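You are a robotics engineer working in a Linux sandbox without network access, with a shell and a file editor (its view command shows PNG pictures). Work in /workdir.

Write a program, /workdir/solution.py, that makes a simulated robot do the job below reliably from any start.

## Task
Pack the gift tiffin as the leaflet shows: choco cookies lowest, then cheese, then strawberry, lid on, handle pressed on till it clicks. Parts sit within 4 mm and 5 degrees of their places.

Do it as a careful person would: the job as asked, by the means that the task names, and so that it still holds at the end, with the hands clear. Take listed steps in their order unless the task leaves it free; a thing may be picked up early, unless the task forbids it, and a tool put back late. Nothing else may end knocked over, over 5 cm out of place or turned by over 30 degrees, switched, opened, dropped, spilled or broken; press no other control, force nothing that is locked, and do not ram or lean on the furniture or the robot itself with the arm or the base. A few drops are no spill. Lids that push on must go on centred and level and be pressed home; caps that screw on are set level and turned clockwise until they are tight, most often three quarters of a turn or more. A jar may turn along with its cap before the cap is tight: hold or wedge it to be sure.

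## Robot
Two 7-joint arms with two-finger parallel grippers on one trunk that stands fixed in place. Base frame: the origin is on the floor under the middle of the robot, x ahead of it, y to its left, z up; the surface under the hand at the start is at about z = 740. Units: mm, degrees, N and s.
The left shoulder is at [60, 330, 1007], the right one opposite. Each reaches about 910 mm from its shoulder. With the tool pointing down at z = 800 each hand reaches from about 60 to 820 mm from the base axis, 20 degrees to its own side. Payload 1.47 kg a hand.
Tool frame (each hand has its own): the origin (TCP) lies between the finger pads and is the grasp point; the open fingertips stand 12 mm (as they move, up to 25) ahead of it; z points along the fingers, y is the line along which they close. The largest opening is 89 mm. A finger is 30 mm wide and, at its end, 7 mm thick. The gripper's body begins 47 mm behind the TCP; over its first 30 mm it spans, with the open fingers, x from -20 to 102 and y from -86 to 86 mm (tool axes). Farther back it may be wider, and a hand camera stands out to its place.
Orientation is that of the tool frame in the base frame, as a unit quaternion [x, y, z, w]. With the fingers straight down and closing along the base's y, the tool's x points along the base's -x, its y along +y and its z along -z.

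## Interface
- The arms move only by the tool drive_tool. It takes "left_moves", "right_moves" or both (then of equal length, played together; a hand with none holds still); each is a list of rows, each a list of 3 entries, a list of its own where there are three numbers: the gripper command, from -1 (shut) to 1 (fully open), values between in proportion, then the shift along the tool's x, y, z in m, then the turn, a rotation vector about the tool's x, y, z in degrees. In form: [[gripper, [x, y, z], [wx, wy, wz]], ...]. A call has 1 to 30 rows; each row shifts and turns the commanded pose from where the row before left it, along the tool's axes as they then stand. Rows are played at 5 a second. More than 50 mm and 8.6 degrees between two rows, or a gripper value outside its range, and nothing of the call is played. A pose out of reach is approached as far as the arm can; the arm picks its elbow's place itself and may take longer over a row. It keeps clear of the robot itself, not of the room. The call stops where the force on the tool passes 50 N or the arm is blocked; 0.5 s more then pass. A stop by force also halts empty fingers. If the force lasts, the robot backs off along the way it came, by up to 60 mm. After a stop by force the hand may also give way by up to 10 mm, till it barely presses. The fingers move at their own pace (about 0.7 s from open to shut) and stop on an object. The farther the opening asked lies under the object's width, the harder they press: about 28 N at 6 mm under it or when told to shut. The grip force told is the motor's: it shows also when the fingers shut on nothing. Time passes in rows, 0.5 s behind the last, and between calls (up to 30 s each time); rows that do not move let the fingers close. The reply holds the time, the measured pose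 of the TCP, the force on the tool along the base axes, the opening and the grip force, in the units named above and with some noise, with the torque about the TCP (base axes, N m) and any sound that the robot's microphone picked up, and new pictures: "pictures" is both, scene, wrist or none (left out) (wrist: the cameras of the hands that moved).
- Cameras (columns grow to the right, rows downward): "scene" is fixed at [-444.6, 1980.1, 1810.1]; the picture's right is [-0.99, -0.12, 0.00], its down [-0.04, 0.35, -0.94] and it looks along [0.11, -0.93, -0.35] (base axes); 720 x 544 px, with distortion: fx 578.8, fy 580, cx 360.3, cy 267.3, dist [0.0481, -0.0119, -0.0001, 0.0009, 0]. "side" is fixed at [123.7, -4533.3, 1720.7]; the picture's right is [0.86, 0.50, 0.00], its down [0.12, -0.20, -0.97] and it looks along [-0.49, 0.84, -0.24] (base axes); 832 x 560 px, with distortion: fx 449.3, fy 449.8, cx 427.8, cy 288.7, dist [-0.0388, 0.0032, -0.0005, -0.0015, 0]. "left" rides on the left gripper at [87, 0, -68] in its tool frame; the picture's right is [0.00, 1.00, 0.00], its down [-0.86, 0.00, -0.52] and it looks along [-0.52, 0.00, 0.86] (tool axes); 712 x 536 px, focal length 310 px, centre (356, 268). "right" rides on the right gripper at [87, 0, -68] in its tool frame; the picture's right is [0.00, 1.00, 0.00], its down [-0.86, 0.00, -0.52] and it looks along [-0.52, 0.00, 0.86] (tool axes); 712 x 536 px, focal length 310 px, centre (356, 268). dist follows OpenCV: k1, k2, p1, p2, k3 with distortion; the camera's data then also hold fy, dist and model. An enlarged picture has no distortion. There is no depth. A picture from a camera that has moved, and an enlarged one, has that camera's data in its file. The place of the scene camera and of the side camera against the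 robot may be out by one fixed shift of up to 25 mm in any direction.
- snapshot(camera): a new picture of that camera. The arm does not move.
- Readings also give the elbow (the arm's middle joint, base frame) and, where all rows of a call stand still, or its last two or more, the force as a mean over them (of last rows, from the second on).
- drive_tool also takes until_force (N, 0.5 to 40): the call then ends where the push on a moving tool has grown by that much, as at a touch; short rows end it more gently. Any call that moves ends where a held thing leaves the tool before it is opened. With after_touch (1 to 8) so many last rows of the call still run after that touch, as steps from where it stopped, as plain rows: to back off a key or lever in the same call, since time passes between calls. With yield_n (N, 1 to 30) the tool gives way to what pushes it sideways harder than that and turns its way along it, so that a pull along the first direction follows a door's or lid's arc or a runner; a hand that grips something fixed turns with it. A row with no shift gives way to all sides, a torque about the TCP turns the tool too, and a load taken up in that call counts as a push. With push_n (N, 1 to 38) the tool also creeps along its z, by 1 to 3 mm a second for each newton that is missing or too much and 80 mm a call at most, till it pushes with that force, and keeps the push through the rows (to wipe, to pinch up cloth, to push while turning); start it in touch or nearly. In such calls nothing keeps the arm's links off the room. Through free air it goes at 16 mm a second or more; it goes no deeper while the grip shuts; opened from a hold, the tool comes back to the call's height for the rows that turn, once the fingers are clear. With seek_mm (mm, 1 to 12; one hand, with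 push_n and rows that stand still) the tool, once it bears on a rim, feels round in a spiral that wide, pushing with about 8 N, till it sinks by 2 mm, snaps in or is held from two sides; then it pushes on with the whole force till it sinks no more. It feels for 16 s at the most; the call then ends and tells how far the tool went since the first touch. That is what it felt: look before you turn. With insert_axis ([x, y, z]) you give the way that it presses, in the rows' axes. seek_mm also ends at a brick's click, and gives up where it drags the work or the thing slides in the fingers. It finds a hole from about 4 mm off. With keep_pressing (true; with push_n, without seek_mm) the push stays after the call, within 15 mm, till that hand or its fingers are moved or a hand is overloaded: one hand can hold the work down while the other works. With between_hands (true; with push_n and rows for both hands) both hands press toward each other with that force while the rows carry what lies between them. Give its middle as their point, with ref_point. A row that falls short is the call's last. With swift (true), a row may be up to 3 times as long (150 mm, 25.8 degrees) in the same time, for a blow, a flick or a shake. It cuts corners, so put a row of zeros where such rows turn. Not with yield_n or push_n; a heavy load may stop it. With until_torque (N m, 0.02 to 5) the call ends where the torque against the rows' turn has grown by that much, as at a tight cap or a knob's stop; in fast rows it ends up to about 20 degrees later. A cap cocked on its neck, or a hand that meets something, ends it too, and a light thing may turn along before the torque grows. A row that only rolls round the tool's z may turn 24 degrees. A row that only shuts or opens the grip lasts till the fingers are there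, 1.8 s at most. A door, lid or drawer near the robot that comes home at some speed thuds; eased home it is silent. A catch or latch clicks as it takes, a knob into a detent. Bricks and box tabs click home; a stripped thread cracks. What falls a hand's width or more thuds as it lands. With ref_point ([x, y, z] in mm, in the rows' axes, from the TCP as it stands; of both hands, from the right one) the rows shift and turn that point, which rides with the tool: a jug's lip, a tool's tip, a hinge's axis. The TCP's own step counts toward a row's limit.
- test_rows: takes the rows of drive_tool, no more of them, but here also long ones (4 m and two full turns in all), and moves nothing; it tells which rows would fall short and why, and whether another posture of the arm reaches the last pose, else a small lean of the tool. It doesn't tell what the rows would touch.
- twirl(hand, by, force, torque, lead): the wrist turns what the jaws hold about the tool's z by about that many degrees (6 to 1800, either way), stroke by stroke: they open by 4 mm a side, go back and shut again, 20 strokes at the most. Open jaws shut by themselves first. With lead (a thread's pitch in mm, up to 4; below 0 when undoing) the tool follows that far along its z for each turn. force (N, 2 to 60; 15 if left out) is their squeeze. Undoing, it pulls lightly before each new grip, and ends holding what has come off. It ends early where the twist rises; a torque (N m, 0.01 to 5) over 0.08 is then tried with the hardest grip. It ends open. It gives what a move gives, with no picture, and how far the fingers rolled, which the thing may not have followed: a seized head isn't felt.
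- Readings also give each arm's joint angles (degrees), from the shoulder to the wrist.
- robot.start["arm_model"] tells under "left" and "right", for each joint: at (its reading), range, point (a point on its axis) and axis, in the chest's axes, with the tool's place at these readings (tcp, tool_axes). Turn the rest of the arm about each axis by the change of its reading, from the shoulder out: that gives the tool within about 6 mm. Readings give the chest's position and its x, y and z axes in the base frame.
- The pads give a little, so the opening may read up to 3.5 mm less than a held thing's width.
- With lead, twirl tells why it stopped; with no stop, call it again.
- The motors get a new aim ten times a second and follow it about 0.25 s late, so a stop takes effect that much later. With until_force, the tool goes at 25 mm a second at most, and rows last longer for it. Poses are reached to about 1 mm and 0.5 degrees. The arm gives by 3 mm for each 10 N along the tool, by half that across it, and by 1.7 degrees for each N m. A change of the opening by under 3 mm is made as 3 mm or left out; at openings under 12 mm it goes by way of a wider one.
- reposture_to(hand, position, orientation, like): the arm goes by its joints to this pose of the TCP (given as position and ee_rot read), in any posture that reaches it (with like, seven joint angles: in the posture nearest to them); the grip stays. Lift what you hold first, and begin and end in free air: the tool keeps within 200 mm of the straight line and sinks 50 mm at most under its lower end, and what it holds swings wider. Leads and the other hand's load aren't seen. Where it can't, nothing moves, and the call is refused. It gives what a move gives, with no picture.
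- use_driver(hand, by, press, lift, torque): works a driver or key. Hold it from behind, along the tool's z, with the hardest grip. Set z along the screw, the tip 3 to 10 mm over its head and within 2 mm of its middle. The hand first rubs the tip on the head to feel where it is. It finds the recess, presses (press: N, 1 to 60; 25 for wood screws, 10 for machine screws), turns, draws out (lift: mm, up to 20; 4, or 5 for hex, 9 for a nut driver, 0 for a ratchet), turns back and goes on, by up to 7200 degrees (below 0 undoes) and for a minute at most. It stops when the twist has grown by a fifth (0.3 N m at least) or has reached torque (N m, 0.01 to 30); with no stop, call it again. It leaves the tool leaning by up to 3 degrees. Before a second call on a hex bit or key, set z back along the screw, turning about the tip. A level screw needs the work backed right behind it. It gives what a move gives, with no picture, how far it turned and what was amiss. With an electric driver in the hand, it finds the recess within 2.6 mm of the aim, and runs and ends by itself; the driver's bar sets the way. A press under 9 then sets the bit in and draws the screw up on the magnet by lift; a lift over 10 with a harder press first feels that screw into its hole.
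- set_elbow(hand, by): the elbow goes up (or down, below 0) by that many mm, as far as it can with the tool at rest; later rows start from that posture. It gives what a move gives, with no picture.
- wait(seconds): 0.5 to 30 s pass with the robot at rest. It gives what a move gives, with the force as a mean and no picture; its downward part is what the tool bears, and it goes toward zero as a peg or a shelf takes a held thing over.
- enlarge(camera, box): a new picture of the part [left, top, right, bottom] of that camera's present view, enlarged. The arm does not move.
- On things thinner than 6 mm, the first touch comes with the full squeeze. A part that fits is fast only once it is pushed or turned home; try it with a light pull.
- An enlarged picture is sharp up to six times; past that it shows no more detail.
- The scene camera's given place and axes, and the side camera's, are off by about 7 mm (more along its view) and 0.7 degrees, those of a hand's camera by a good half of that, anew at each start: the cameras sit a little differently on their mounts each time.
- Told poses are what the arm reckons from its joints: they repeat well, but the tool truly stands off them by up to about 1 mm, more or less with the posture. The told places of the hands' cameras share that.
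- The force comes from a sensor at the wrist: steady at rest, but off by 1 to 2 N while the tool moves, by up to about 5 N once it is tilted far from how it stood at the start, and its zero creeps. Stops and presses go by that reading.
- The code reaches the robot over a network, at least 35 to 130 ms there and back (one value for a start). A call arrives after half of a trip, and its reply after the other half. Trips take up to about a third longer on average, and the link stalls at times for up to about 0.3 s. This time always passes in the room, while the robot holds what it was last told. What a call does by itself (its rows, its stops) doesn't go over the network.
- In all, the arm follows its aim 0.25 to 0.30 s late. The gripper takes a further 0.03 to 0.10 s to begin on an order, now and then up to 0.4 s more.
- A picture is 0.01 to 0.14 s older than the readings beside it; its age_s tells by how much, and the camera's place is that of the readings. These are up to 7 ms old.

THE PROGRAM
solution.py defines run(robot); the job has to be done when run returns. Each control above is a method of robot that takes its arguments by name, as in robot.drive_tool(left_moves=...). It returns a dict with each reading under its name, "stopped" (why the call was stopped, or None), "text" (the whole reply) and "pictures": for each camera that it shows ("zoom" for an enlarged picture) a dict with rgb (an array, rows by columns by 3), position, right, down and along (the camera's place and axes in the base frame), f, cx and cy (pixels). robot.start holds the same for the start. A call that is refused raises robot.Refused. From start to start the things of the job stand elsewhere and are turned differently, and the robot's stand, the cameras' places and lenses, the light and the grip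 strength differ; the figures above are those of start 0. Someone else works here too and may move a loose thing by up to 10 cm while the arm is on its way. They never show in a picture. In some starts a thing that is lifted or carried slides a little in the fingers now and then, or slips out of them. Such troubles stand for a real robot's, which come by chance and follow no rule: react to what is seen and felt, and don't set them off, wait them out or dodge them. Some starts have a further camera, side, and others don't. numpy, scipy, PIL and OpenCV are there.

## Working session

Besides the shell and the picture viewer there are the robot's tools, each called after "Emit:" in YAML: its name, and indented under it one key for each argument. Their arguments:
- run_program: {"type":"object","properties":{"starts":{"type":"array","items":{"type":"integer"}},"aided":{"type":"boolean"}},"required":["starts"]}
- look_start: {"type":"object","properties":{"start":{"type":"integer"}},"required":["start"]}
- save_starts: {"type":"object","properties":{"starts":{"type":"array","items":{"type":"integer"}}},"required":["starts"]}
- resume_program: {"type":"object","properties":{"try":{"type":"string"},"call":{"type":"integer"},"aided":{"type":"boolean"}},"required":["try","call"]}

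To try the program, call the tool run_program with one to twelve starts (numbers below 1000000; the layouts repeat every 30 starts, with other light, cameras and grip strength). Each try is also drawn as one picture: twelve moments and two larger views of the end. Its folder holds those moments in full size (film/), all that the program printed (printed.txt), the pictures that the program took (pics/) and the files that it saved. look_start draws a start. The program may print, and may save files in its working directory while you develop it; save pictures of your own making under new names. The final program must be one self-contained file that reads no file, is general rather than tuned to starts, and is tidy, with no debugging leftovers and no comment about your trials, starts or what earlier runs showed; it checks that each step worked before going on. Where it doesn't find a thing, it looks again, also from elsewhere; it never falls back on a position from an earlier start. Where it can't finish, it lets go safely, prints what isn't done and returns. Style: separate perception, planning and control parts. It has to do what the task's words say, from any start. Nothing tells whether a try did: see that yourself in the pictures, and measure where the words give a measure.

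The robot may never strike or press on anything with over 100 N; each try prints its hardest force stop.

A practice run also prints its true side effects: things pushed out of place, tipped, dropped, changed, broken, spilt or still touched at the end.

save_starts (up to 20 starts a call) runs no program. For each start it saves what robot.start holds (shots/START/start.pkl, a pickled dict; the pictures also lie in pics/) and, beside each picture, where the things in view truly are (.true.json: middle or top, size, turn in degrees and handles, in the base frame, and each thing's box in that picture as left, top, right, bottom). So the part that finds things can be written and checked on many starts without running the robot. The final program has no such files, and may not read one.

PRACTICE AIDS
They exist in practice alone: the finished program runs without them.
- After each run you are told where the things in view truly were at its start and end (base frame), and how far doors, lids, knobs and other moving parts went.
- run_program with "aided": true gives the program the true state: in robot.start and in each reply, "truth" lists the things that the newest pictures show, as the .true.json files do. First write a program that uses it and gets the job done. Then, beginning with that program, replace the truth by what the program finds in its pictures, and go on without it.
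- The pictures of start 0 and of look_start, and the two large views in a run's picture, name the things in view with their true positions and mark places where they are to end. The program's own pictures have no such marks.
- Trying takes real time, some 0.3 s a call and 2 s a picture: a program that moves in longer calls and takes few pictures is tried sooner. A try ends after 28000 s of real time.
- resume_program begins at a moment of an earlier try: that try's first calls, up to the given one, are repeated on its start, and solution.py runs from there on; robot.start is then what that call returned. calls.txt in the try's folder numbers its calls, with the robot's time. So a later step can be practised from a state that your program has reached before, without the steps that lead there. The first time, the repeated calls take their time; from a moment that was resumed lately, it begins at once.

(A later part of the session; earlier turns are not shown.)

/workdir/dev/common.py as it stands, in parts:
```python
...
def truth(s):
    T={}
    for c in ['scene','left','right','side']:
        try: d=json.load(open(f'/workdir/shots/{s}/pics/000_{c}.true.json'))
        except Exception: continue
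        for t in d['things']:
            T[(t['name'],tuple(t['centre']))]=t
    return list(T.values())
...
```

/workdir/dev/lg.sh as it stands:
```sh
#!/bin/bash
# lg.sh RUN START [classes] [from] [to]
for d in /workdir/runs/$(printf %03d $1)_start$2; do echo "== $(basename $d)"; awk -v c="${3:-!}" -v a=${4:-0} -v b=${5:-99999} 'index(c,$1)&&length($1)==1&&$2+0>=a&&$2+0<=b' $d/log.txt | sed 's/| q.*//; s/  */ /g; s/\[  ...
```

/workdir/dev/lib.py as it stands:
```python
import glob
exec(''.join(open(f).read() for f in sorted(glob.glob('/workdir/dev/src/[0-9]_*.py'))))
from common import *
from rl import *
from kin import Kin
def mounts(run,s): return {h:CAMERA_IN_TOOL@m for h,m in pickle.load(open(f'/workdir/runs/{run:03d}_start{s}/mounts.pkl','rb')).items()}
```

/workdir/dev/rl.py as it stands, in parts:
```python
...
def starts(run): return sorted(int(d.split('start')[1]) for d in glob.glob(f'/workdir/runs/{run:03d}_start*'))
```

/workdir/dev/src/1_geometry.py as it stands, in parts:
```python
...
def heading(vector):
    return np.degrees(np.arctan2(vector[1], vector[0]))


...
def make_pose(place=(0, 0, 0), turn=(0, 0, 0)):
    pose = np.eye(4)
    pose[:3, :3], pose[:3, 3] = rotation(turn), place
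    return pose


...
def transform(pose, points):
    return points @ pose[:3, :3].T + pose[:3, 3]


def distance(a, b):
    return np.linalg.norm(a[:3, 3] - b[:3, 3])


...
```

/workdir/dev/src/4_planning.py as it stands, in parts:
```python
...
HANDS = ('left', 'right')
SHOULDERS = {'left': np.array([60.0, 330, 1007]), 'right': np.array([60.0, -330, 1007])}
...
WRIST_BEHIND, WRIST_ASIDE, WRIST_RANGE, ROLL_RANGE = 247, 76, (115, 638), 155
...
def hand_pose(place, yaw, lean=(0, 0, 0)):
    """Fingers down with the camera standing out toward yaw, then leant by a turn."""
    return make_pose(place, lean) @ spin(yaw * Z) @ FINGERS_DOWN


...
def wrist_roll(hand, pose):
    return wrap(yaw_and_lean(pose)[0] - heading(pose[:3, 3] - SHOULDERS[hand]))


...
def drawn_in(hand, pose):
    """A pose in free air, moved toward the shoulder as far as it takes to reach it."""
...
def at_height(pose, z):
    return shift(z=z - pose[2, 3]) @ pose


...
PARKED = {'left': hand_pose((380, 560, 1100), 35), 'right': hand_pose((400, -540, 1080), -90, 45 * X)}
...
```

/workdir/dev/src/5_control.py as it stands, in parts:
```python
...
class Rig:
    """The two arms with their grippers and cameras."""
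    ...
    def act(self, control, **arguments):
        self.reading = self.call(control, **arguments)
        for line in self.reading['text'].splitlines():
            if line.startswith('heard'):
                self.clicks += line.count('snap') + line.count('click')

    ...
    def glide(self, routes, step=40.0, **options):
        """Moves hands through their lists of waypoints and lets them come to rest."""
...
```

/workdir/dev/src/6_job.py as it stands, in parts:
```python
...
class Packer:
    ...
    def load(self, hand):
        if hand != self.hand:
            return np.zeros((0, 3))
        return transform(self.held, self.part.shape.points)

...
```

```bash
cd /workdir/dev; cat build.sh; cat > x2.py <<'E'

def run(robot):
    rig = Rig(robot); rig.asked['right'] = 50
    def show(): print(rig.reading['time'], rig.reading['right_position'], rig.reading['right_joint angles'], rig.reading['right_grip_width'], rig.reading['right_gripper_force'], rig.reading['stopped'])
    show()
    pose = drawn_in('right', at_height(rig.aim['right'], 1060))
    rig.glide({'right': [pose]}); show()
    like = [float(heading(pose[:3, 3] - SHOULDERS['right'])), 10, 0, 90, 0, 75, float(-wrist_roll('right', pose))]
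    rig.act('reposture_to', hand='right', position=pose[:3, 3].tolist(), orientation=Rotation.from_matrix(pose[:3, :3]).as_quat().tolist(), like=like)
    show(); print(pose[:3,3], like); print(rig.reading['text'])
    rig.glide({'right': [pose]}); show()
    rig.glide({'right': [hand_pose((420, 180, 1000), 50)]}); show()
E
./build.sh x2.py; grep -E " (drive|set_e) l " ../runs/020_start79/log.txt | sed 's/  */ /g; s/\[ /[/g; s/e \[.*| q/q/' | cut -c1-170 | awk 'NR>6' | head -70
```

```text
#!/bin/bash
cd /workdir/dev; cat src/[0-9]_*.py "$@" > /workdir/solution.py; python -c "import sys; sys.path.insert(0,'/workdir'); import solution"; wc -l /workdir/solution.py
1650 /workdir/solution.py
. 18 t43 drive l n6 [257.3 310. 1030.8] q [21 -59 -9 149 -8 90 -4] el 1202
. 20 t47 drive l n19 [236.9 531.3 984.5] q [-31 -43 -14 149 -10 74 73] el 1255
. 22 t55 drive l n19 [236.3 532.7 827.2] q [-32 -27 -19 167 -14 40 72] el 1290
. 24 t59 drive l n18 [236.5 532.3 782.7] q [-31 -16 -21 169 -13 26 71] el 1302
. 25 t60 drive l n4 [236.5 532.3 782.7] q [-31 -16 -21 169 -13 26 71] el 1302
. 26 t63 drive l n8 [236.1 531.9 852.7] q [-32 -32 -19 165 -14 46 72] el 1281
. 28 t68 drive l n20 [256.9 286.3 965.4] q [11 -59 1 160 1 79 42] el 1203
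. 29 t69 drive l n3 [256.9 286.5 958.4] q [11 -59 1 161 1 78 42] el 1203
. 31 t71 drive l n3 [258.4 287.3 965.2] q [11 -59 1 160 1 79 41] el 1204
. 33 t72 drive l n3 [258.1 287.4 961.3] q [11 -59 1 161 1 78 41] el 1202
. 34 t75 drive l n9 [258.1 287.5 931.4] q [11 -59 2 166 1 73 41] el 1203
. 35 t77 drive l n6 [258.1 286.3 921.3] q [11 -58 2 167 1 71 42] el 1205
. 36 t80 drive l n12 [258. 286.4 908.1] q [11 -58 2 169 1 69 42] el 1207
. 37 t85 drive l n24 [258.2 286.7 800.1] q [11 -40 3 181 2 39 41] el 1265
+ 38 t90 drive l n17 [258.8 286.5 794.2] q [61 -68 -70 176 -68 70 87] el 1135
. 39 t91 drive l n4 [258.8 286.5 794.2] q [61 -68 -70 176 -68 70 87] el 1135
. 40 t93 drive l n7 [258.4 286.3 814.5] q [60 -71 -63 175 -62 73 85] el 1125
. 41 t95 drive l n7 [258.8 286.4 833.9] q [60 -74 -58 174 -57 78 85] el 1115
. 42 t98 drive l n8 [220.5 278.8 1030.7] q [72 -77 -24 149 -24 105 82] el 1120
+ 43 t99 set_e l n0 [220.2 278.8 1030.6] q [26 -66 -4 151 -4 94 46] el 1176
. 46 t105 drive l n20 [418.2 -161.8 985.6] q [50 28 6 77 -3 76 5] el 1242
. 48 t113 drive l n20 [418.6 -163.5 814.7] q [51 37 4 91 -3 52 6] el 1211
. 50 t117 drive l n18 [418. -162.4 770.1] q [51 41 3 92 -3 47 6] el 1195
. 51 t119 drive l n4 [418. -162.4 770.3] q [51 41 4 92 -3 47 6] el 1195
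. 52 t121 drive l n8 [417.7 -162.4 839.3] q [51 34 4 91 -3 55 6] el 1219
. 54 t126 drive l n22 [279.7 248.8 954. ] q [33 -51 -11 158 -9 72 33] el 1232
. 55 t128 drive l n3 [279.6 248.6 946.6] q [33 -51 -11 159 -9 71 33] el 1232
. 57 t129 drive l n3 [279.8 248.8 943.4] q [33 -51 -11 160 -9 70 33] el 1233
. 58 t136 drive l n28 [279.7 248.6 816.8] q [30 -34 -14 174 -12 40 33] el 1278
. 59 t138 drive l n6 [280.3 248.3 804.1] q [30 -30 -14 175 -12 36 33] el 1285
. 60 t139 drive l n6 [279.4 248.5 790.8] q [30 -27 -14 176 -12 31 33] el 1292
+ 61 t143 drive l n21 [280.1 248. 782.4] q [31 -24 -14 176 -12 28 33] el 1295
. 62 t144 drive l n4 [280.1 248. 782.4] q [31 -24 -14 176 -12 28 33] el 1295
. 63 t146 drive l n7 [279.6 247.9 802.4] q [30 -30 -14 175 -12 35 32] el 1286
. 65 t148 drive l n6 [280.3 248.2 822.4] q [30 -35 -13 174 -11 41 32] el 1276
. 66 t150 drive l n8 [232.9 294.5 1039.5] q [30 -64 -9 149 -8 95 29] el 1182
. 69 t153 drive l n9 [469.7 469.8 986. ] q [34 -12 -49 122 -10 66 -4] el 1301
. 71 t160 drive l n18 [470.4 469.2 827.9] q [36 10 -54 135 13 40 -22] el 1290
. 73 t165 drive l n18 [469.4 469.4 782.8] q [29 18 -47 136 24 34 -30] el 1274
. 74 t166 drive l n4 [469.4 469.4 782.8] q [29 18 -47 136 24 34 -30] el 1274
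. 75 t169 drive l n8 [469.2 470.1 853.7] q [36 4 -56 134 6 43 -17] el 1297
. 77 t174 drive l n18 [302.7 211.8 966.5] q [40 -42 -12 152 -9 70 66] el 1259
. 78 t175 drive l n3 [302.5 211.2 959.4] q [40 -42 -12 153 -9 69 66] el 1259
. 80 t176 drive l n3 [302.5 211.2 956.2] q [40 -42 -12 153 -9 68 66] el 1260
. 81 t179 drive l n9 [302.5 211.1 925.4] q [40 -40 -13 157 -9 62 66] el 1265
. 82 t180 drive l n6 [301.9 211.3 915.2] q [40 -39 -13 159 -9 60 66] el 1266
. 83 t184 drive l n12 [302.2 211. 901.4] q [41 -38 -14 160 -10 57 66] el 1269
. 84 t187 drive l n16 [301.9 211.1 837. ] q [40 -29 -16 166 -11 42 66] el 1288
+ 85 t190 drive l n17 [302. 210.6 830. ] q [40 -27 -16 167 -11 40 66] el 1291
. 86 t192 drive l n4 [302. 210.6 830. ] q [40 -27 -16 167 -11 40 66] el 1291
. 87 t194 drive l n6 [301.8 210.6 850.4] q [40 -31 -15 166 -11 45 66] el 1284
. 88 t196 drive l n6 [302. 211. 869.5] q [39 -34 -14 164 -10 50 66] el 1278
. 89 t198 drive l n8 [216. 264.2 1039.2] q [36 -65 -7 150 -6 95 70] el 1177
. 92 t202 drive l n17 [255.8 43.2 985.8] q [74 -26 -16 138 -7 68 2] el 1293
. 94 t210 drive l n20 [254.8 42.4 814.6] q [75 -7 -19 153 -5 34 0] el 1304
. 96 t215 drive l n18 [254.8 42.8 769.8] q [75 2 -19 154 1 24 -5] el 1298
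. 97 t217 drive l n4 [254.7 41.6 769.8] q [75 2 -19 154 1 24 -5] el 1298
. 98 t219 drive l n8 [255.4 42.3 839.5] q [77 -12 -22 152 -7 39 1] el 1304
. 100 t223 drive l n17 [278.8 249.1 952.7] q [48 -55 -23 158 -19 75 35] el 1215
. 101 t224 drive l n3 [278.6 248.2 945.6] q [48 -54 -23 159 -20 74 36] el 1217
. 103 t226 drive l n3 [278.7 248.9 942.3] q [48 -54 -23 160 -20 74 35] el 1217
. 104 t231 drive l n20 [278.8 248.8 856.4] q [46 -46 -30 170 -26 55 35] el 1242
. 105 t233 drive l n6 [278.5 248.4 844.1] q [46 -44 -31 171 -27 52 35] el 1249
. 106 t234 drive l n6 [278.8 248.2 830.3] q [45 -41 -32 172 -28 47 35] el 1257
+ 107 t237 drive l n21 [279.2 247.9 825.5] q [45 -40 -32 173 -28 46 35] el 1261
. 108 t238 drive l n4 [279.2 247.9 825.5] q [45 -40 -32 173 -28 46 35] el 1261
. 109 t240 drive l n7 [278.7 247.8 845.7] q [45 -44 -30 171 -26 52 35] el 1249
. 111 t242 drive l n7 [279.1 248.2 866.1] q [45 -48 -28 169 -24 57 35] el 1239
. 112 t245 drive l n8 [241.7 300.7 1048.3] q [45 -65 -18 146 -16 98 30] el 1176
+ 113 t246 set_e l n0 [241.6 300.6 1048.2] q [31 -62 -11 147 -10 95 20] el 1190
```

Emit:
resume_program:
  try: "020_start51"
  call: 61
  aided: true

```text
start 51: the program ran to its end; ended at 152 s after 4 calls; force stops 0; side effects: tiffin choco is still touched; picture: runs/021_start51/film.png
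truly, at the start (base frame, mm): tiffin carrier frame middle [611.0, 94.0, 820.0], turned 1.0 degrees; enamel tin middle [498.0, 260.0, 762.0], turned -40.0 degrees; choco cookie stack middle [639.0, -64.0, 754.0], turned 170.0 degrees; enamel tin middle [469.0, 429.0, 762.0], turned 169.0 degrees; cheese cookie stack middle [521.0, -68.0, 754.0], turned -172.0 degrees; enamel tin middle [447.0, 619.0, 762.0], turned 97.0 degrees; strawberry cookie stack middle [393.0, -129.0, 754.0], turned 74.0 degrees; enamel lid middle [420.0, -335.0, 756.0], turned -179.0 degrees; carrying handle middle [321.0, 5.0, 748.0], turned -108.0 degrees; handle rest middle [570.0, -200.0, 752.0], turned -90.0 degrees
truly, at the end (base frame, mm): tiffin carrier frame middle [611.0, 95.0, 821.0], turned 1.0 degrees; enamel tin middle [612.0, 95.0, 767.0], turned 1.0 degrees; choco cookie stack middle [420.0, 180.0, 985.0], turned 55.0 degrees; enamel tin middle [469.0, 429.0, 762.0], turned 169.0 degrees; cheese cookie stack middle [521.0, -68.0, 754.0], turned -172.0 degrees; enamel tin middle [447.0, 619.0, 762.0], turned 97.0 degrees; strawberry cookie stack middle [393.0, -129.0, 754.0], turned 74.0 degrees; enamel lid middle [420.0, -335.0, 756.0], turned -179.0 degrees; carrying handle middle [321.0, 5.0, 748.0], turned -108.0 degrees
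139.7 [682.1, -113.1, 837.8] [162.7, -67.7, -109.6, 69.2, -62.0, 81.2, -124.2] 53.6 7.2 None
141.9 [651.2, -125.4, 1059.8] [168.8, -52.5, -103.4, 50.0, -53.0, 104.6, -130.8] 53.6 7.4 None
146.8 [651.5, -123.5, 1060.0] [6.5, 37.4, 24.9, 51.5, -15.0, 93.9, -144.0] 53.6 7.0 None
[ 651.88390841 -123.63507517 1060.        ] [19.221506212064774, 10, 0, 90, 0, 75, -150.68016085276952]
time: 146.8
left_position: [379.0, 560.2, 1099.9]
left_ee_rot: [0.954, 0.3, 0.001, 0.001]
left_wrist_force: [0.1, -0.2, -0.1]
left_moment: [0.02, 0.0, 0.0]
left_grip_width: 69.8
left_gripper_force: 0.0
left_joint angles: [-22.3, -16.6, -11.3, 111.9, -3.1, 84.3, 2.1]
left_elbow: [24.1, 325.9, 1302.0]
right_position: [651.5, -123.5, 1060.0]
right_ee_rot: [0.09, 0.996, -0.003, -0.002]
right_wrist_force: [0.3, 0.6, -0.2]
right_moment: [-0.1, 0.03, 0.01]
right_grip_width: 53.6
right_gripper_force: 7.0
right_joint angles: [6.5, 37.4, 24.9, 51.5, -15.0, 93.9, -144.0]
right_elbow: [272.0, -284.1, 1211.0]
chest position: [-0.1, 0.2, 1006.9]
chest axes: [[1.0, 0.0, 0.0], [0.0, 1.0, 0.0], [0.0, 0.0, 1.0]]
148.0 [651.6, -123.7, 1060.1] [6.5, 37.3, 24.9, 51.6, -15.0, 93.9, -144.0] 53.6 7.6 None
151.9 [420.0, 179.9, 999.5] [44.4, 32.0, 15.7, 68.7, -8.4, 80.2, 9.1] 53.6 6.9 None
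```

```bash
cd /workdir/dev; grep -E " (drive|set_e) l " ../runs/020_start79/log.txt | sed 's/  */ /g; s/\[ /[/g; s/e \[.*| q/q/' | cut -c1-170 | awk 'NR>76' | awk '{split($0,a,"q \\["); split(a[2],b," "); if (b[3]<-50 || b[3]>50 || prev) print; prev=(b[3]<-50||b[3]>50)}' | head -40; cat rl.py; cat common.py | head -40
```

```text
. 116 t251 drive l n22 [240.4 763.6 985.3] q [25 -19 -84 114 -21 69 35] el 1285
. 118 t259 drive l n19 [241.5 764.6 827.8] q [49 -29 -114 125 -36 49 44] el 1254
. 120 t263 drive l n18 [242. 763.4 783.4] q [55 -33 -121 126 -43 44 49] el 1237
. 121 t265 drive l n4 [242. 763.4 783.4] q [55 -34 -121 126 -43 44 49] el 1237
. 122 t267 drive l n8 [241.9 763.2 852.6] q [45 -26 -109 124 -33 52 42] el 1262
. 124 t273 drive l n23 [256. 284.9 964.7] q [25 -60 -9 160 -8 80 54] el 1197
. 198 t400 drive l n12 [381.1 560.3 1100.5] q [35 -31 -52 110 -24 90 22] el 1274
. 208 t432 drive l n17 [460.6 -16.6 1043.8] q [129 -38 -96 114 33 57 -12] el 1234
. 210 t434 drive l n3 [453.6 -32.7 1035.6] q [131 -39 -96 115 34 54 -12] el 1231
. 211 t437 drive l n15 [436.7 -74.8 1015.4] q [138 -41 -98 117 35 46 -13] el 1225
. 212 t439 drive l n4 [436.7 -74.8 1015.5] q [138 -41 -98 117 35 46 -13] el 1225
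. 216 t450 drive l n10 [440.2 -89.7 1030.5] q [175 -43 -98 81 -43 91 51] el 1215
. 217 t453 drive l n16 [270.8 242.7 994.6] q [83 -71 -37 149 -34 96 96] el 1142
. 241 t492 drive l n11 [379.8 560.3 1099.5] q [47 -41 -56 109 -33 96 30] el 1247
import pickle,glob,sys,numpy as np
def load(run,s):
    out=[]
    with open(f'/workdir/runs/{run:03d}_start{s}/rec.pkl','rb') as f:
        while True:
            try: out.append(pickle.load(f))
            except EOFError: return out
def starts(run): return sorted(int(d.split('start')[1]) for d in glob.glob(f'/workdir/runs/{run:03d}_start*'))
import json,pickle,numpy as np
def truth(s):
    T={}
    for c in ['scene','left','right','side']:
        try: d=json.load(open(f'/workdir/shots/{s}/pics/000_{c}.true.json'))
        except Exception: continue
        for t in d['things']:
            T[(t['name'],tuple(t['centre']))]=t
    return list(T.values())
def start(s): return pickle.load(open(f'/workdir/shots/{s}/start.pkl','rb'))
def proj(p,X):
    X=np.asarray(X,float)-np.asarray(p['position'])
    z=X@np.asarray(p['along'])
    return np.stack([p['cx']+p['f']*(X@np.asarray(p['right']))/z,p['cy']+p['f']*(X@np.asarray(p['down']))/z],-1)
import glob,cv2
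np.set_printoptions(suppress=True,precision=2,linewidth=170)
def data(s,run='*'): return pickle.load(open(sorted(glob.glob(f'/workdir/runs/{run}_start{s}/data.pkl'))[-1],'rb'))
def sheet(ims,cols,scale=1.0,out='/workdir/dev/a.png'):
    ims=[cv2.resize(i if i.ndim==3 else cv2.cvtColor(i,cv2.COLOR_GRAY2RGB),None,fx=scale,fy=scale,interpolation=cv2.INTER_AREA if scale<1 else cv2.INTER_CUBIC) for i in ims]
    H=max(i.shape[0] for i in ims); W=max(i.shape[1] for i in ims)
    ims=[cv2.copyMakeBorder(i,0,H-i.shape[0],0,W-i.shape[1],0) for i in ims]
    while len(ims)%cols: ims.append(np.zeros_like(ims[0]))
    cv2.imwrite(out,np.vstack([np.hstack(ims[i:i+cols]) for i in range(0,len(ims),cols)])[...,::-1])
```

```bash
cd /workdir/dev; cp -r src src_v4; python drops.py 11 2>&1 | cut -c1-200 | tail -60; cat drops.py; ./lg.sh 20 45 '!>' | tail -32 | head -16
```

```text
12_30; 12_31 handle@204 dt6 d[30, -18, 247]
12_32; 12_33; 12_34; 12_35; 12_36; 12_37 MOVED cheese@89 75
13_32; 13_35 MOVED tin@23 64
14_31 MOVED cheese@88 56
14_34; 14_37 MOVED choco@45 97
14_38 MOVED cheese@88 100
14_39; 14_40; 14_41 MOVED tin@27 97
14_42 tin@28 dt5 d[-12, -170, 202]
14_43 MOVED cheese@91 60
14_44; 15_37 MOVED tin@23 88
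15_38 MOVED handle@192 72
15_45 MOVED tin@23 58
15_46 MOVED tin@69 57
15_47 tin@120 dt1 d[0, 0, 65]
15_48; 15_49; 15_50; 15_51 handle@248 dt7 d[158, -153, 258]
15_52 tin@33 dt12 d[115, -284, 145]
15_53; 15_54 MOVED tin@120 84 tin@135 dt6 d[38, -273, 182] lid@195 dt1 d[0, 0, 71]
16_45 MOVED tin@133 68
16_51 tin@88 dt5 d[10, -22, 182] handle@285 dt28 d[134, -131, 260]
17_45 MOVED lid@166 96
17_55 tin@120 dt5 d[13, -204, 182] tin@134 dt2 d[0, 0, 64] lid@194 dt2 d[-1, 0, 70] lid@208 dt1 d[0, 0, 54] lid@222 dt2 d[0, -1, 70] handle@277 dt7 d[-216, 55, 232] MOVED handle@300 122 MOVED handle@3
17_56 tin@118 dt2 d[0, 1, 68]
17_57; 17_58; 17_59 MOVED lid@162 73
17_60 tin@79 dt96 d[-80, -145, 115]
17_61 MOVED tin@23 74
17_62 tin@73 dt2 d[0, 0, 60] MOVED strawberry@153 62 lid@189 dt2 d[0, 0, 51]
17_63; 17_64; 17_66 handle@276 dt44 d[-94, -381, 98]
18_0; 18_1; 18_2 MOVED choco@36 16
18_3; 18_4; 18_5 MOVED strawberry@49 23
18_6; 18_7; 19_55 tin@120 dt5 d[9, -117, 183]
19_60; 19_65 tin@120 dt4 d[67, -112, 181]
19_66; 19_67; 19_68; 19_69 tin@75 dt4 d[4, -28, 182] MOVED strawberry@156 76
19_70; 19_71; 19_72 MOVED lid@163 90 handle@213 dt3 d[-1, 0, 70]
19_73 MOVED tin@24 51 tin@83 dt2 d[0, 0, 70]
19_74 MOVED tin@69 67
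20_45 MOVED lid@167 91
20_51 MOVED choco@47 65
20_54 tin@123 dt5 d[-19, -163, 70]
20_55 tin@28 dt4 d[-1, -19, 70]
20_75 MOVED tin@24 90 tin@87 dt6 d[-20, -85, 70]
20_76 handle@215 dt28 d[-208, -96, 324]
20_77; 20_78 MOVED tin@23 72
20_79; 20_80 MOVED tin@23 91
20_81; 20_82; 
import glob,re,sys
for d in sorted(glob.glob('/workdir/runs/0*_start*')):
    if int(d.split('/')[-1][:3])<int(sys.argv[1]): continue
    try: L=open(d+'/log.txt').read().splitlines()
    except Exception: continue
    t0=None; name=''; out=[]
    for l in L:
        m=re.match(r'> \d+ pick (\w+) (\w+)',l)
        if m: name=m.group(2); t0=None
        m=re.match(r'. (\d+) t(\d+) drive (\w) n(\d+) \[([^\]]*)\].* w ([\d.]+) ([\d.]+)',l)
        if m:
            p=[float(x) for x in m.group(5).split()]
            if float(m.group(7))>4 and t0 is None: t0=int(m.group(2)); p0=p
            if 'LEFT-TOOL' in l and t0: out.append(f'{name}@{m.group(1)} dt{int(m.group(2))-t0} d{[round(a-b) for a,b in zip(p,p0)]}')
        m=re.match(r'! (\d+) locate (\w+) .*True (follow|refresh).*moved (\d+)',l)
        if m and int(m.group(4))>15: out.append(f'MOVED {m.group(2)}@{m.group(1)} {m.group(4)}')
    print(d.split('/')[-1][1:].replace('start',''),*out,sep=' ',end='\n' if out else '; ')
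> 163 pick left lid
! 167 locate lid True follow [731.1 40.5 740.] moved 91 ERR [-1.9 -0.5 -0.5] yaw 0.0 tilt 0.0/0
! 167 TROUBLE the lid had moved
> 167 recover lid
! 169 hunt lid
! 173 locate lid True hunt [731.4 40.1 736.] moved 4 ERR [-1.7 -0.8 -4.5] yaw 0.0 tilt 0.6/0
! 173 TROUBLE no hand could get at the lid
> 173 recover lid
! 174 hunt lid
! 178 locate lid True hunt [731.3 40.2 737.] moved 1 ERR [-1.3 -0.5 -3.5] yaw 0.0 tilt 2.0/0
! 178 TROUBLE no hand could get at the lid
> 178 recover lid
! 179 hunt lid
! 183 locate lid True hunt [731.5 40.4 735.7] moved 1 ERR [-1.6 -0.5 -4.8] yaw 0.0 tilt 0.4/0
! 183 TROUBLE no hand could get at the lid
> 183 recover lid
```

```bash
cd /workdir/dev; cat tp.py | head -60; python - <<'E'
from common import *
for t in truth(15): print(t)
E
```

```text
from common import *
import sys,time,os
for f in sorted(glob.glob('src/[123]_*.py')): exec(compile(open(f).read(),f,'exec'))
SH=dict(frame=FRAME,lid=LID,rest=REST,carrying=HANDLE,**COOKIES); SH['enamel tin']=TIN
def mounts(s):
    f=f'cache_{s}.pkl'
    if not os.path.exists(f):
        pickle.dump(calibrate([View(e['pic'],e['hand'],89,np.eye(4)) for e in data(s) if e['tag'] in('survey','start')]),open(f,'wb'))
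    return pickle.load(open(f,'rb'))
def draw(view,shape,pose,im=None,col=(255,0,0)):
    im=view.rgb.copy() if im is None else im
    p,a,o,t,seen,g=trace_edges(view,placed(pose,shape.outline),1.2)
    for u,tt,ss in zip(view.project(p),t,seen):
        if ss: cv2.circle(im,tuple((u*16).astype(int)),20,col if tt>0.5 else (0,0,255),-1,cv2.LINE_AA,4)
    return im
def err(S,pose,ts):
    c=transform(pose,np.array([0,0,-24.5])) if S is HANDLE else pose[:3,3]
    t=min(ts,key=lambda t:np.linalg.norm(c[:2]-t['centre'][:2]))
    dy=(heading(pose[:3,0])-t['yaw']+90)%180-90 if S in(TIN,FRAME,HANDLE,REST) else 0
    return np.r_[c[:2]-t['centre'][:2],c[2]-(t['centre'][2] if S is HANDLE else t['foot_top_z'][0]),dy]
if __name__=='__main__':
  for s in map(int,sys.argv[1:]):
    D=data(s); M,cloud=mounts(s)
    V=[View(e['pic'],e['hand'],89,M[e['hand']]) for e in D if e['tag']=='survey']
    T=truth(s%30)
    out=''; t=time.time()
    for n,S in SH.items():
        F=find_shape(S,V,(150,-480),(850,860),count=5 if S is TIN else 2); k=3 if S is TIN else 1
        out+=' | '+n[:5]
        for i,f in enumerate(F): out+=(' %.1f(%.2f %.2f %.2f)' if i<k else ' x%.0f(%.2f %.2f %.2f)')%(np.abs(err(S,f.pose,[t for t in T if n in t['name']])).max(),f.main,f.details,f.hue_error)
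        if len(F)<k: out+=' MISSING'
    print(s,'%.0fs'%(time.time()-t),out.replace('0.','.'))
{'name': 'tiffin carrier frame', 'centre': [427.0, -16.0, 820.0], 'size': [134.0, 100.0, 161.0], 'yaw': -92.0, 'tilt': 0, 'foot_top_z': [740.0, 901.0], 'box': [652, 101, 668, 129]}
{'name': 'enamel tin', 'centre': [424.0, 266.0, 762.0], 'size': [136.0, 92.0, 45.0], 'yaw': -76.0, 'tilt': 0, 'foot_top_z': [740.0, 785.0], 'box': [638, 109, 651, 119]}
{'name': 'choco cookie stack', 'centre': [559.0, -269.0, 754.0], 'size': [54.0, 54.0, 28.0], 'yaw': 155.0, 'tilt': 0, 'foot_top_z': [740.0, 768.0], 'box': [692, 131, 701, 136]}
{'name': 'enamel tin', 'centre': [583.0, 274.0, 762.0], 'size': [136.0, 92.0, 45.0], 'yaw': -101.0, 'tilt': 0, 'foot_top_z': [740.0, 785.0], 'box': [657, 109, 672, 118]}
{'name': 'cheese cookie stack', 'centre': [466.0, -221.0, 754.0], 'size': [54.0, 54.0, 28.0], 'yaw': 12.0, 'tilt': 0, 'foot_top_z': [740.0, 768.0], 'box': [676, 129, 684, 135]}
{'name': 'enamel tin', 'centre': [564.0, 511.0, 762.0], 'size': [136.0, 92.0, 45.0], 'yaw': 104.0, 'tilt': 0, 'foot_top_z': [740.0, 785.0], 'box': [641, 102, 655, 110]}
{'name': 'strawberry cookie stack', 'centre': [446.0, -344.0, 754.0], 'size': [54.0, 54.0, 28.0], 'yaw': 91.0, 'tilt': 0, 'foot_top_z': [740.0, 768.0], 'box': [682, 134, 691, 140]}
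{'name': 'enamel lid', 'centre': [642.0, 51.0, 756.0], 'size': [94.0, 94.0, 33.0], 'yaw': 90.0, 'tilt': 0, 'foot_top_z': [740.0, 773.0], 'box': [679, 119, 693, 125]}
{'name': 'carrying handle', 'centre': [709.0, -192.0, 754.0], 'size': [127.0, 18.0, 67.0], 'yaw': -82.0, 'tilt': 97, 'foot_top_z': [736.0, 773.0], 'box': [705, 125, 723, 134]}
{'name': 'handle rest', 'centre': [717.0, -142.0, 752.0], 'size': [150.0, 60.0, 25.0], 'yaw': -75.0, 'tilt': 0, 'foot_top_z': [740.0, 765.0], 'box': [698, 125, 721, 132]}
```

```bash
cd /workdir/dev; python - <<'E'
from lib import *
import time
sw={h:[] for h in HANDS}; sv=[]
for run in (19,20):
  for s in starts(run):
    R=load(run,s); out=[]
    for h in HANDS:
        seq=[]
        for n,(name,k,rep) in enumerate(R):
            if isinstance(rep,dict) and (h+'_moves' in k or n==0):
                P=make_pose(rep[h+'_position'],Rotation.from_quat(rep[h+'_ee_rot']).as_rotvec(degrees=True))
                w=transform(P,-WRIST_BEHIND*Z)-SHOULDERS[h]; q=rep[h+'_joint angles']
                seq.append((n,q[0]*(1 if h=='left' else -1)+heading(w),q[0],distance(P,PARKED[h])<10,P[2,3]))
        seq=np.array(seq)
        sv.append(np.abs(seq[seq[:,0]<16,2]).max())
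        out.append('%s start %d park %s max %d n>50:%d'%(h[0],seq[0,1],seq[seq[:,3]>0,1].round().astype(int),seq[np.abs(seq[:,1]).argmax(),1],((np.abs(seq[:,1])>50)&(seq[:,4]>980)).sum()))
    print(run,s,*out,sep=' | ')
print(sorted(sv)[-8:])
E
```

```text
19 | 55 | l start 46 park [30 34 36 41 44 48 52 52] max 52 n>50:3 | r start -27 park [-117 -118 -117 -118 -117 -118 -116 -119 -119] max -118 n>50:10
19 | 60 | l start -2 park [13 33] max -33 n>50:0 | r start -60 park [-113 -148 -151 -150] max -150 n>50:13
19 | 65 | l start 46 park [24 33] max 50 n>50:1 | r start 5 park [-36 -45 -47 -47] max -47 n>50:0
19 | 66 | l start 47 park [31 35] max 50 n>50:1 | r start -9 park [-50 -50 -51 -51] max -52 n>50:3
19 | 67 | l start -2 park [12 18] max -43 n>50:0 | r start -53 park [-115 -120 -119 -119] max -119 n>50:15
19 | 68 | l start 70 park [17 47] max 70 n>50:5 | r start -57 park [-113 -113 -113 -113] max -132 n>50:11
19 | 69 | l start 39 park [45 39] max 45 n>50:0 | r start -13 park [ -53 -116 -117 -117] max -117 n>50:4
19 | 70 | l start -32 park [ 3 21] max -120 n>50:1 | r start 7 park [-38 -27 -27 -27] max -38 n>50:0
19 | 71 | l start 47 park [20 39] max 50 n>50:1 | r start 1 park [-43 -51 -52 -52] max -55 n>50:4
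19 | 72 | l start -5 park [-3 21] max -58 n>50:1 | r start 2 park [-41 -50 -50 -50] max -50 n>50:3
19 | 73 | l start -56 park [-32   3] max -108 n>50:4 | r start 22 park [-21 -33 -32 -32] max -33 n>50:0
19 | 74 | l start 78 park [52 54] max 78 n>50:7 | r start -14 park [ -52  -57 -117 -117] max -117 n>50:5
20 | 45 | l start -8 park [  10  -30 -103] max -102 n>50:9 | r start -49 park [-118 -116 -116 -116] max -117 n>50:6
20 | 51 | l start 17 park [14 14] max 34 n>50:0 | r start -60 park [-113] max -150 n>50:7
20 | 54 | l start 14 park [22 22 37] max 37 n>50:0 | r start -61 park [-113 -118 -119 -118 -118] max -152 n>50:17
20 | 55 | l start 46 park [33 48] max 47 n>50:0 | r start -27 park [-118 -117  -56  -56] max -161 n>50:12
20 | 75 | l start -6 park [  9 -39 -38 -17] max -149 n>50:4 | r start 56 park [-10 -11 -14 -37 -36 -36] max 56 n>50:2
20 | 76 | l start -56 park [ 4  6 29] max -60 n>50:4 | r start 5 park [-36  67  67  67] max 124 n>50:8
20 | 77 | l start 15 park [12 28 26] max 31 n>50:0 | r start -77 park [-114 -116 -115 -116 -116] max -132 n>50:18
20 | 78 | l start 50 park [53 80] max 80 n>50:7 | r start 0 park [-40 -35 -33 -32 -32] max -39 n>50:0
20 | 79 | l start 62 park [70 83] max 127 n>50:14 | r start 22 park [-25 -21 -22 -22] max 30 n>50:0
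20 | 80 | l start 64 park [18 23] max 69 n>50:5 | r start 5 park [-37 -20 -21 -21] max -36 n>50:0
20 | 81 | l start 15 park [14  6 20] max 30 n>50:0 | r start -27 park [-117 -118 -117 -118 -117] max -118 n>50:7
20 | 82 | l start -4 park [27 38 71] max 71 n>50:2 | r start -61 park [-113 -114 -117  -56  -56] max -134 n>50:15
[np.float64(77.9), np.float64(78.7), np.float64(79.0), np.float64(79.2), np.float64(83.3), np.float64(83.5), np.float64(88.0), np.float64(91.0)]
```

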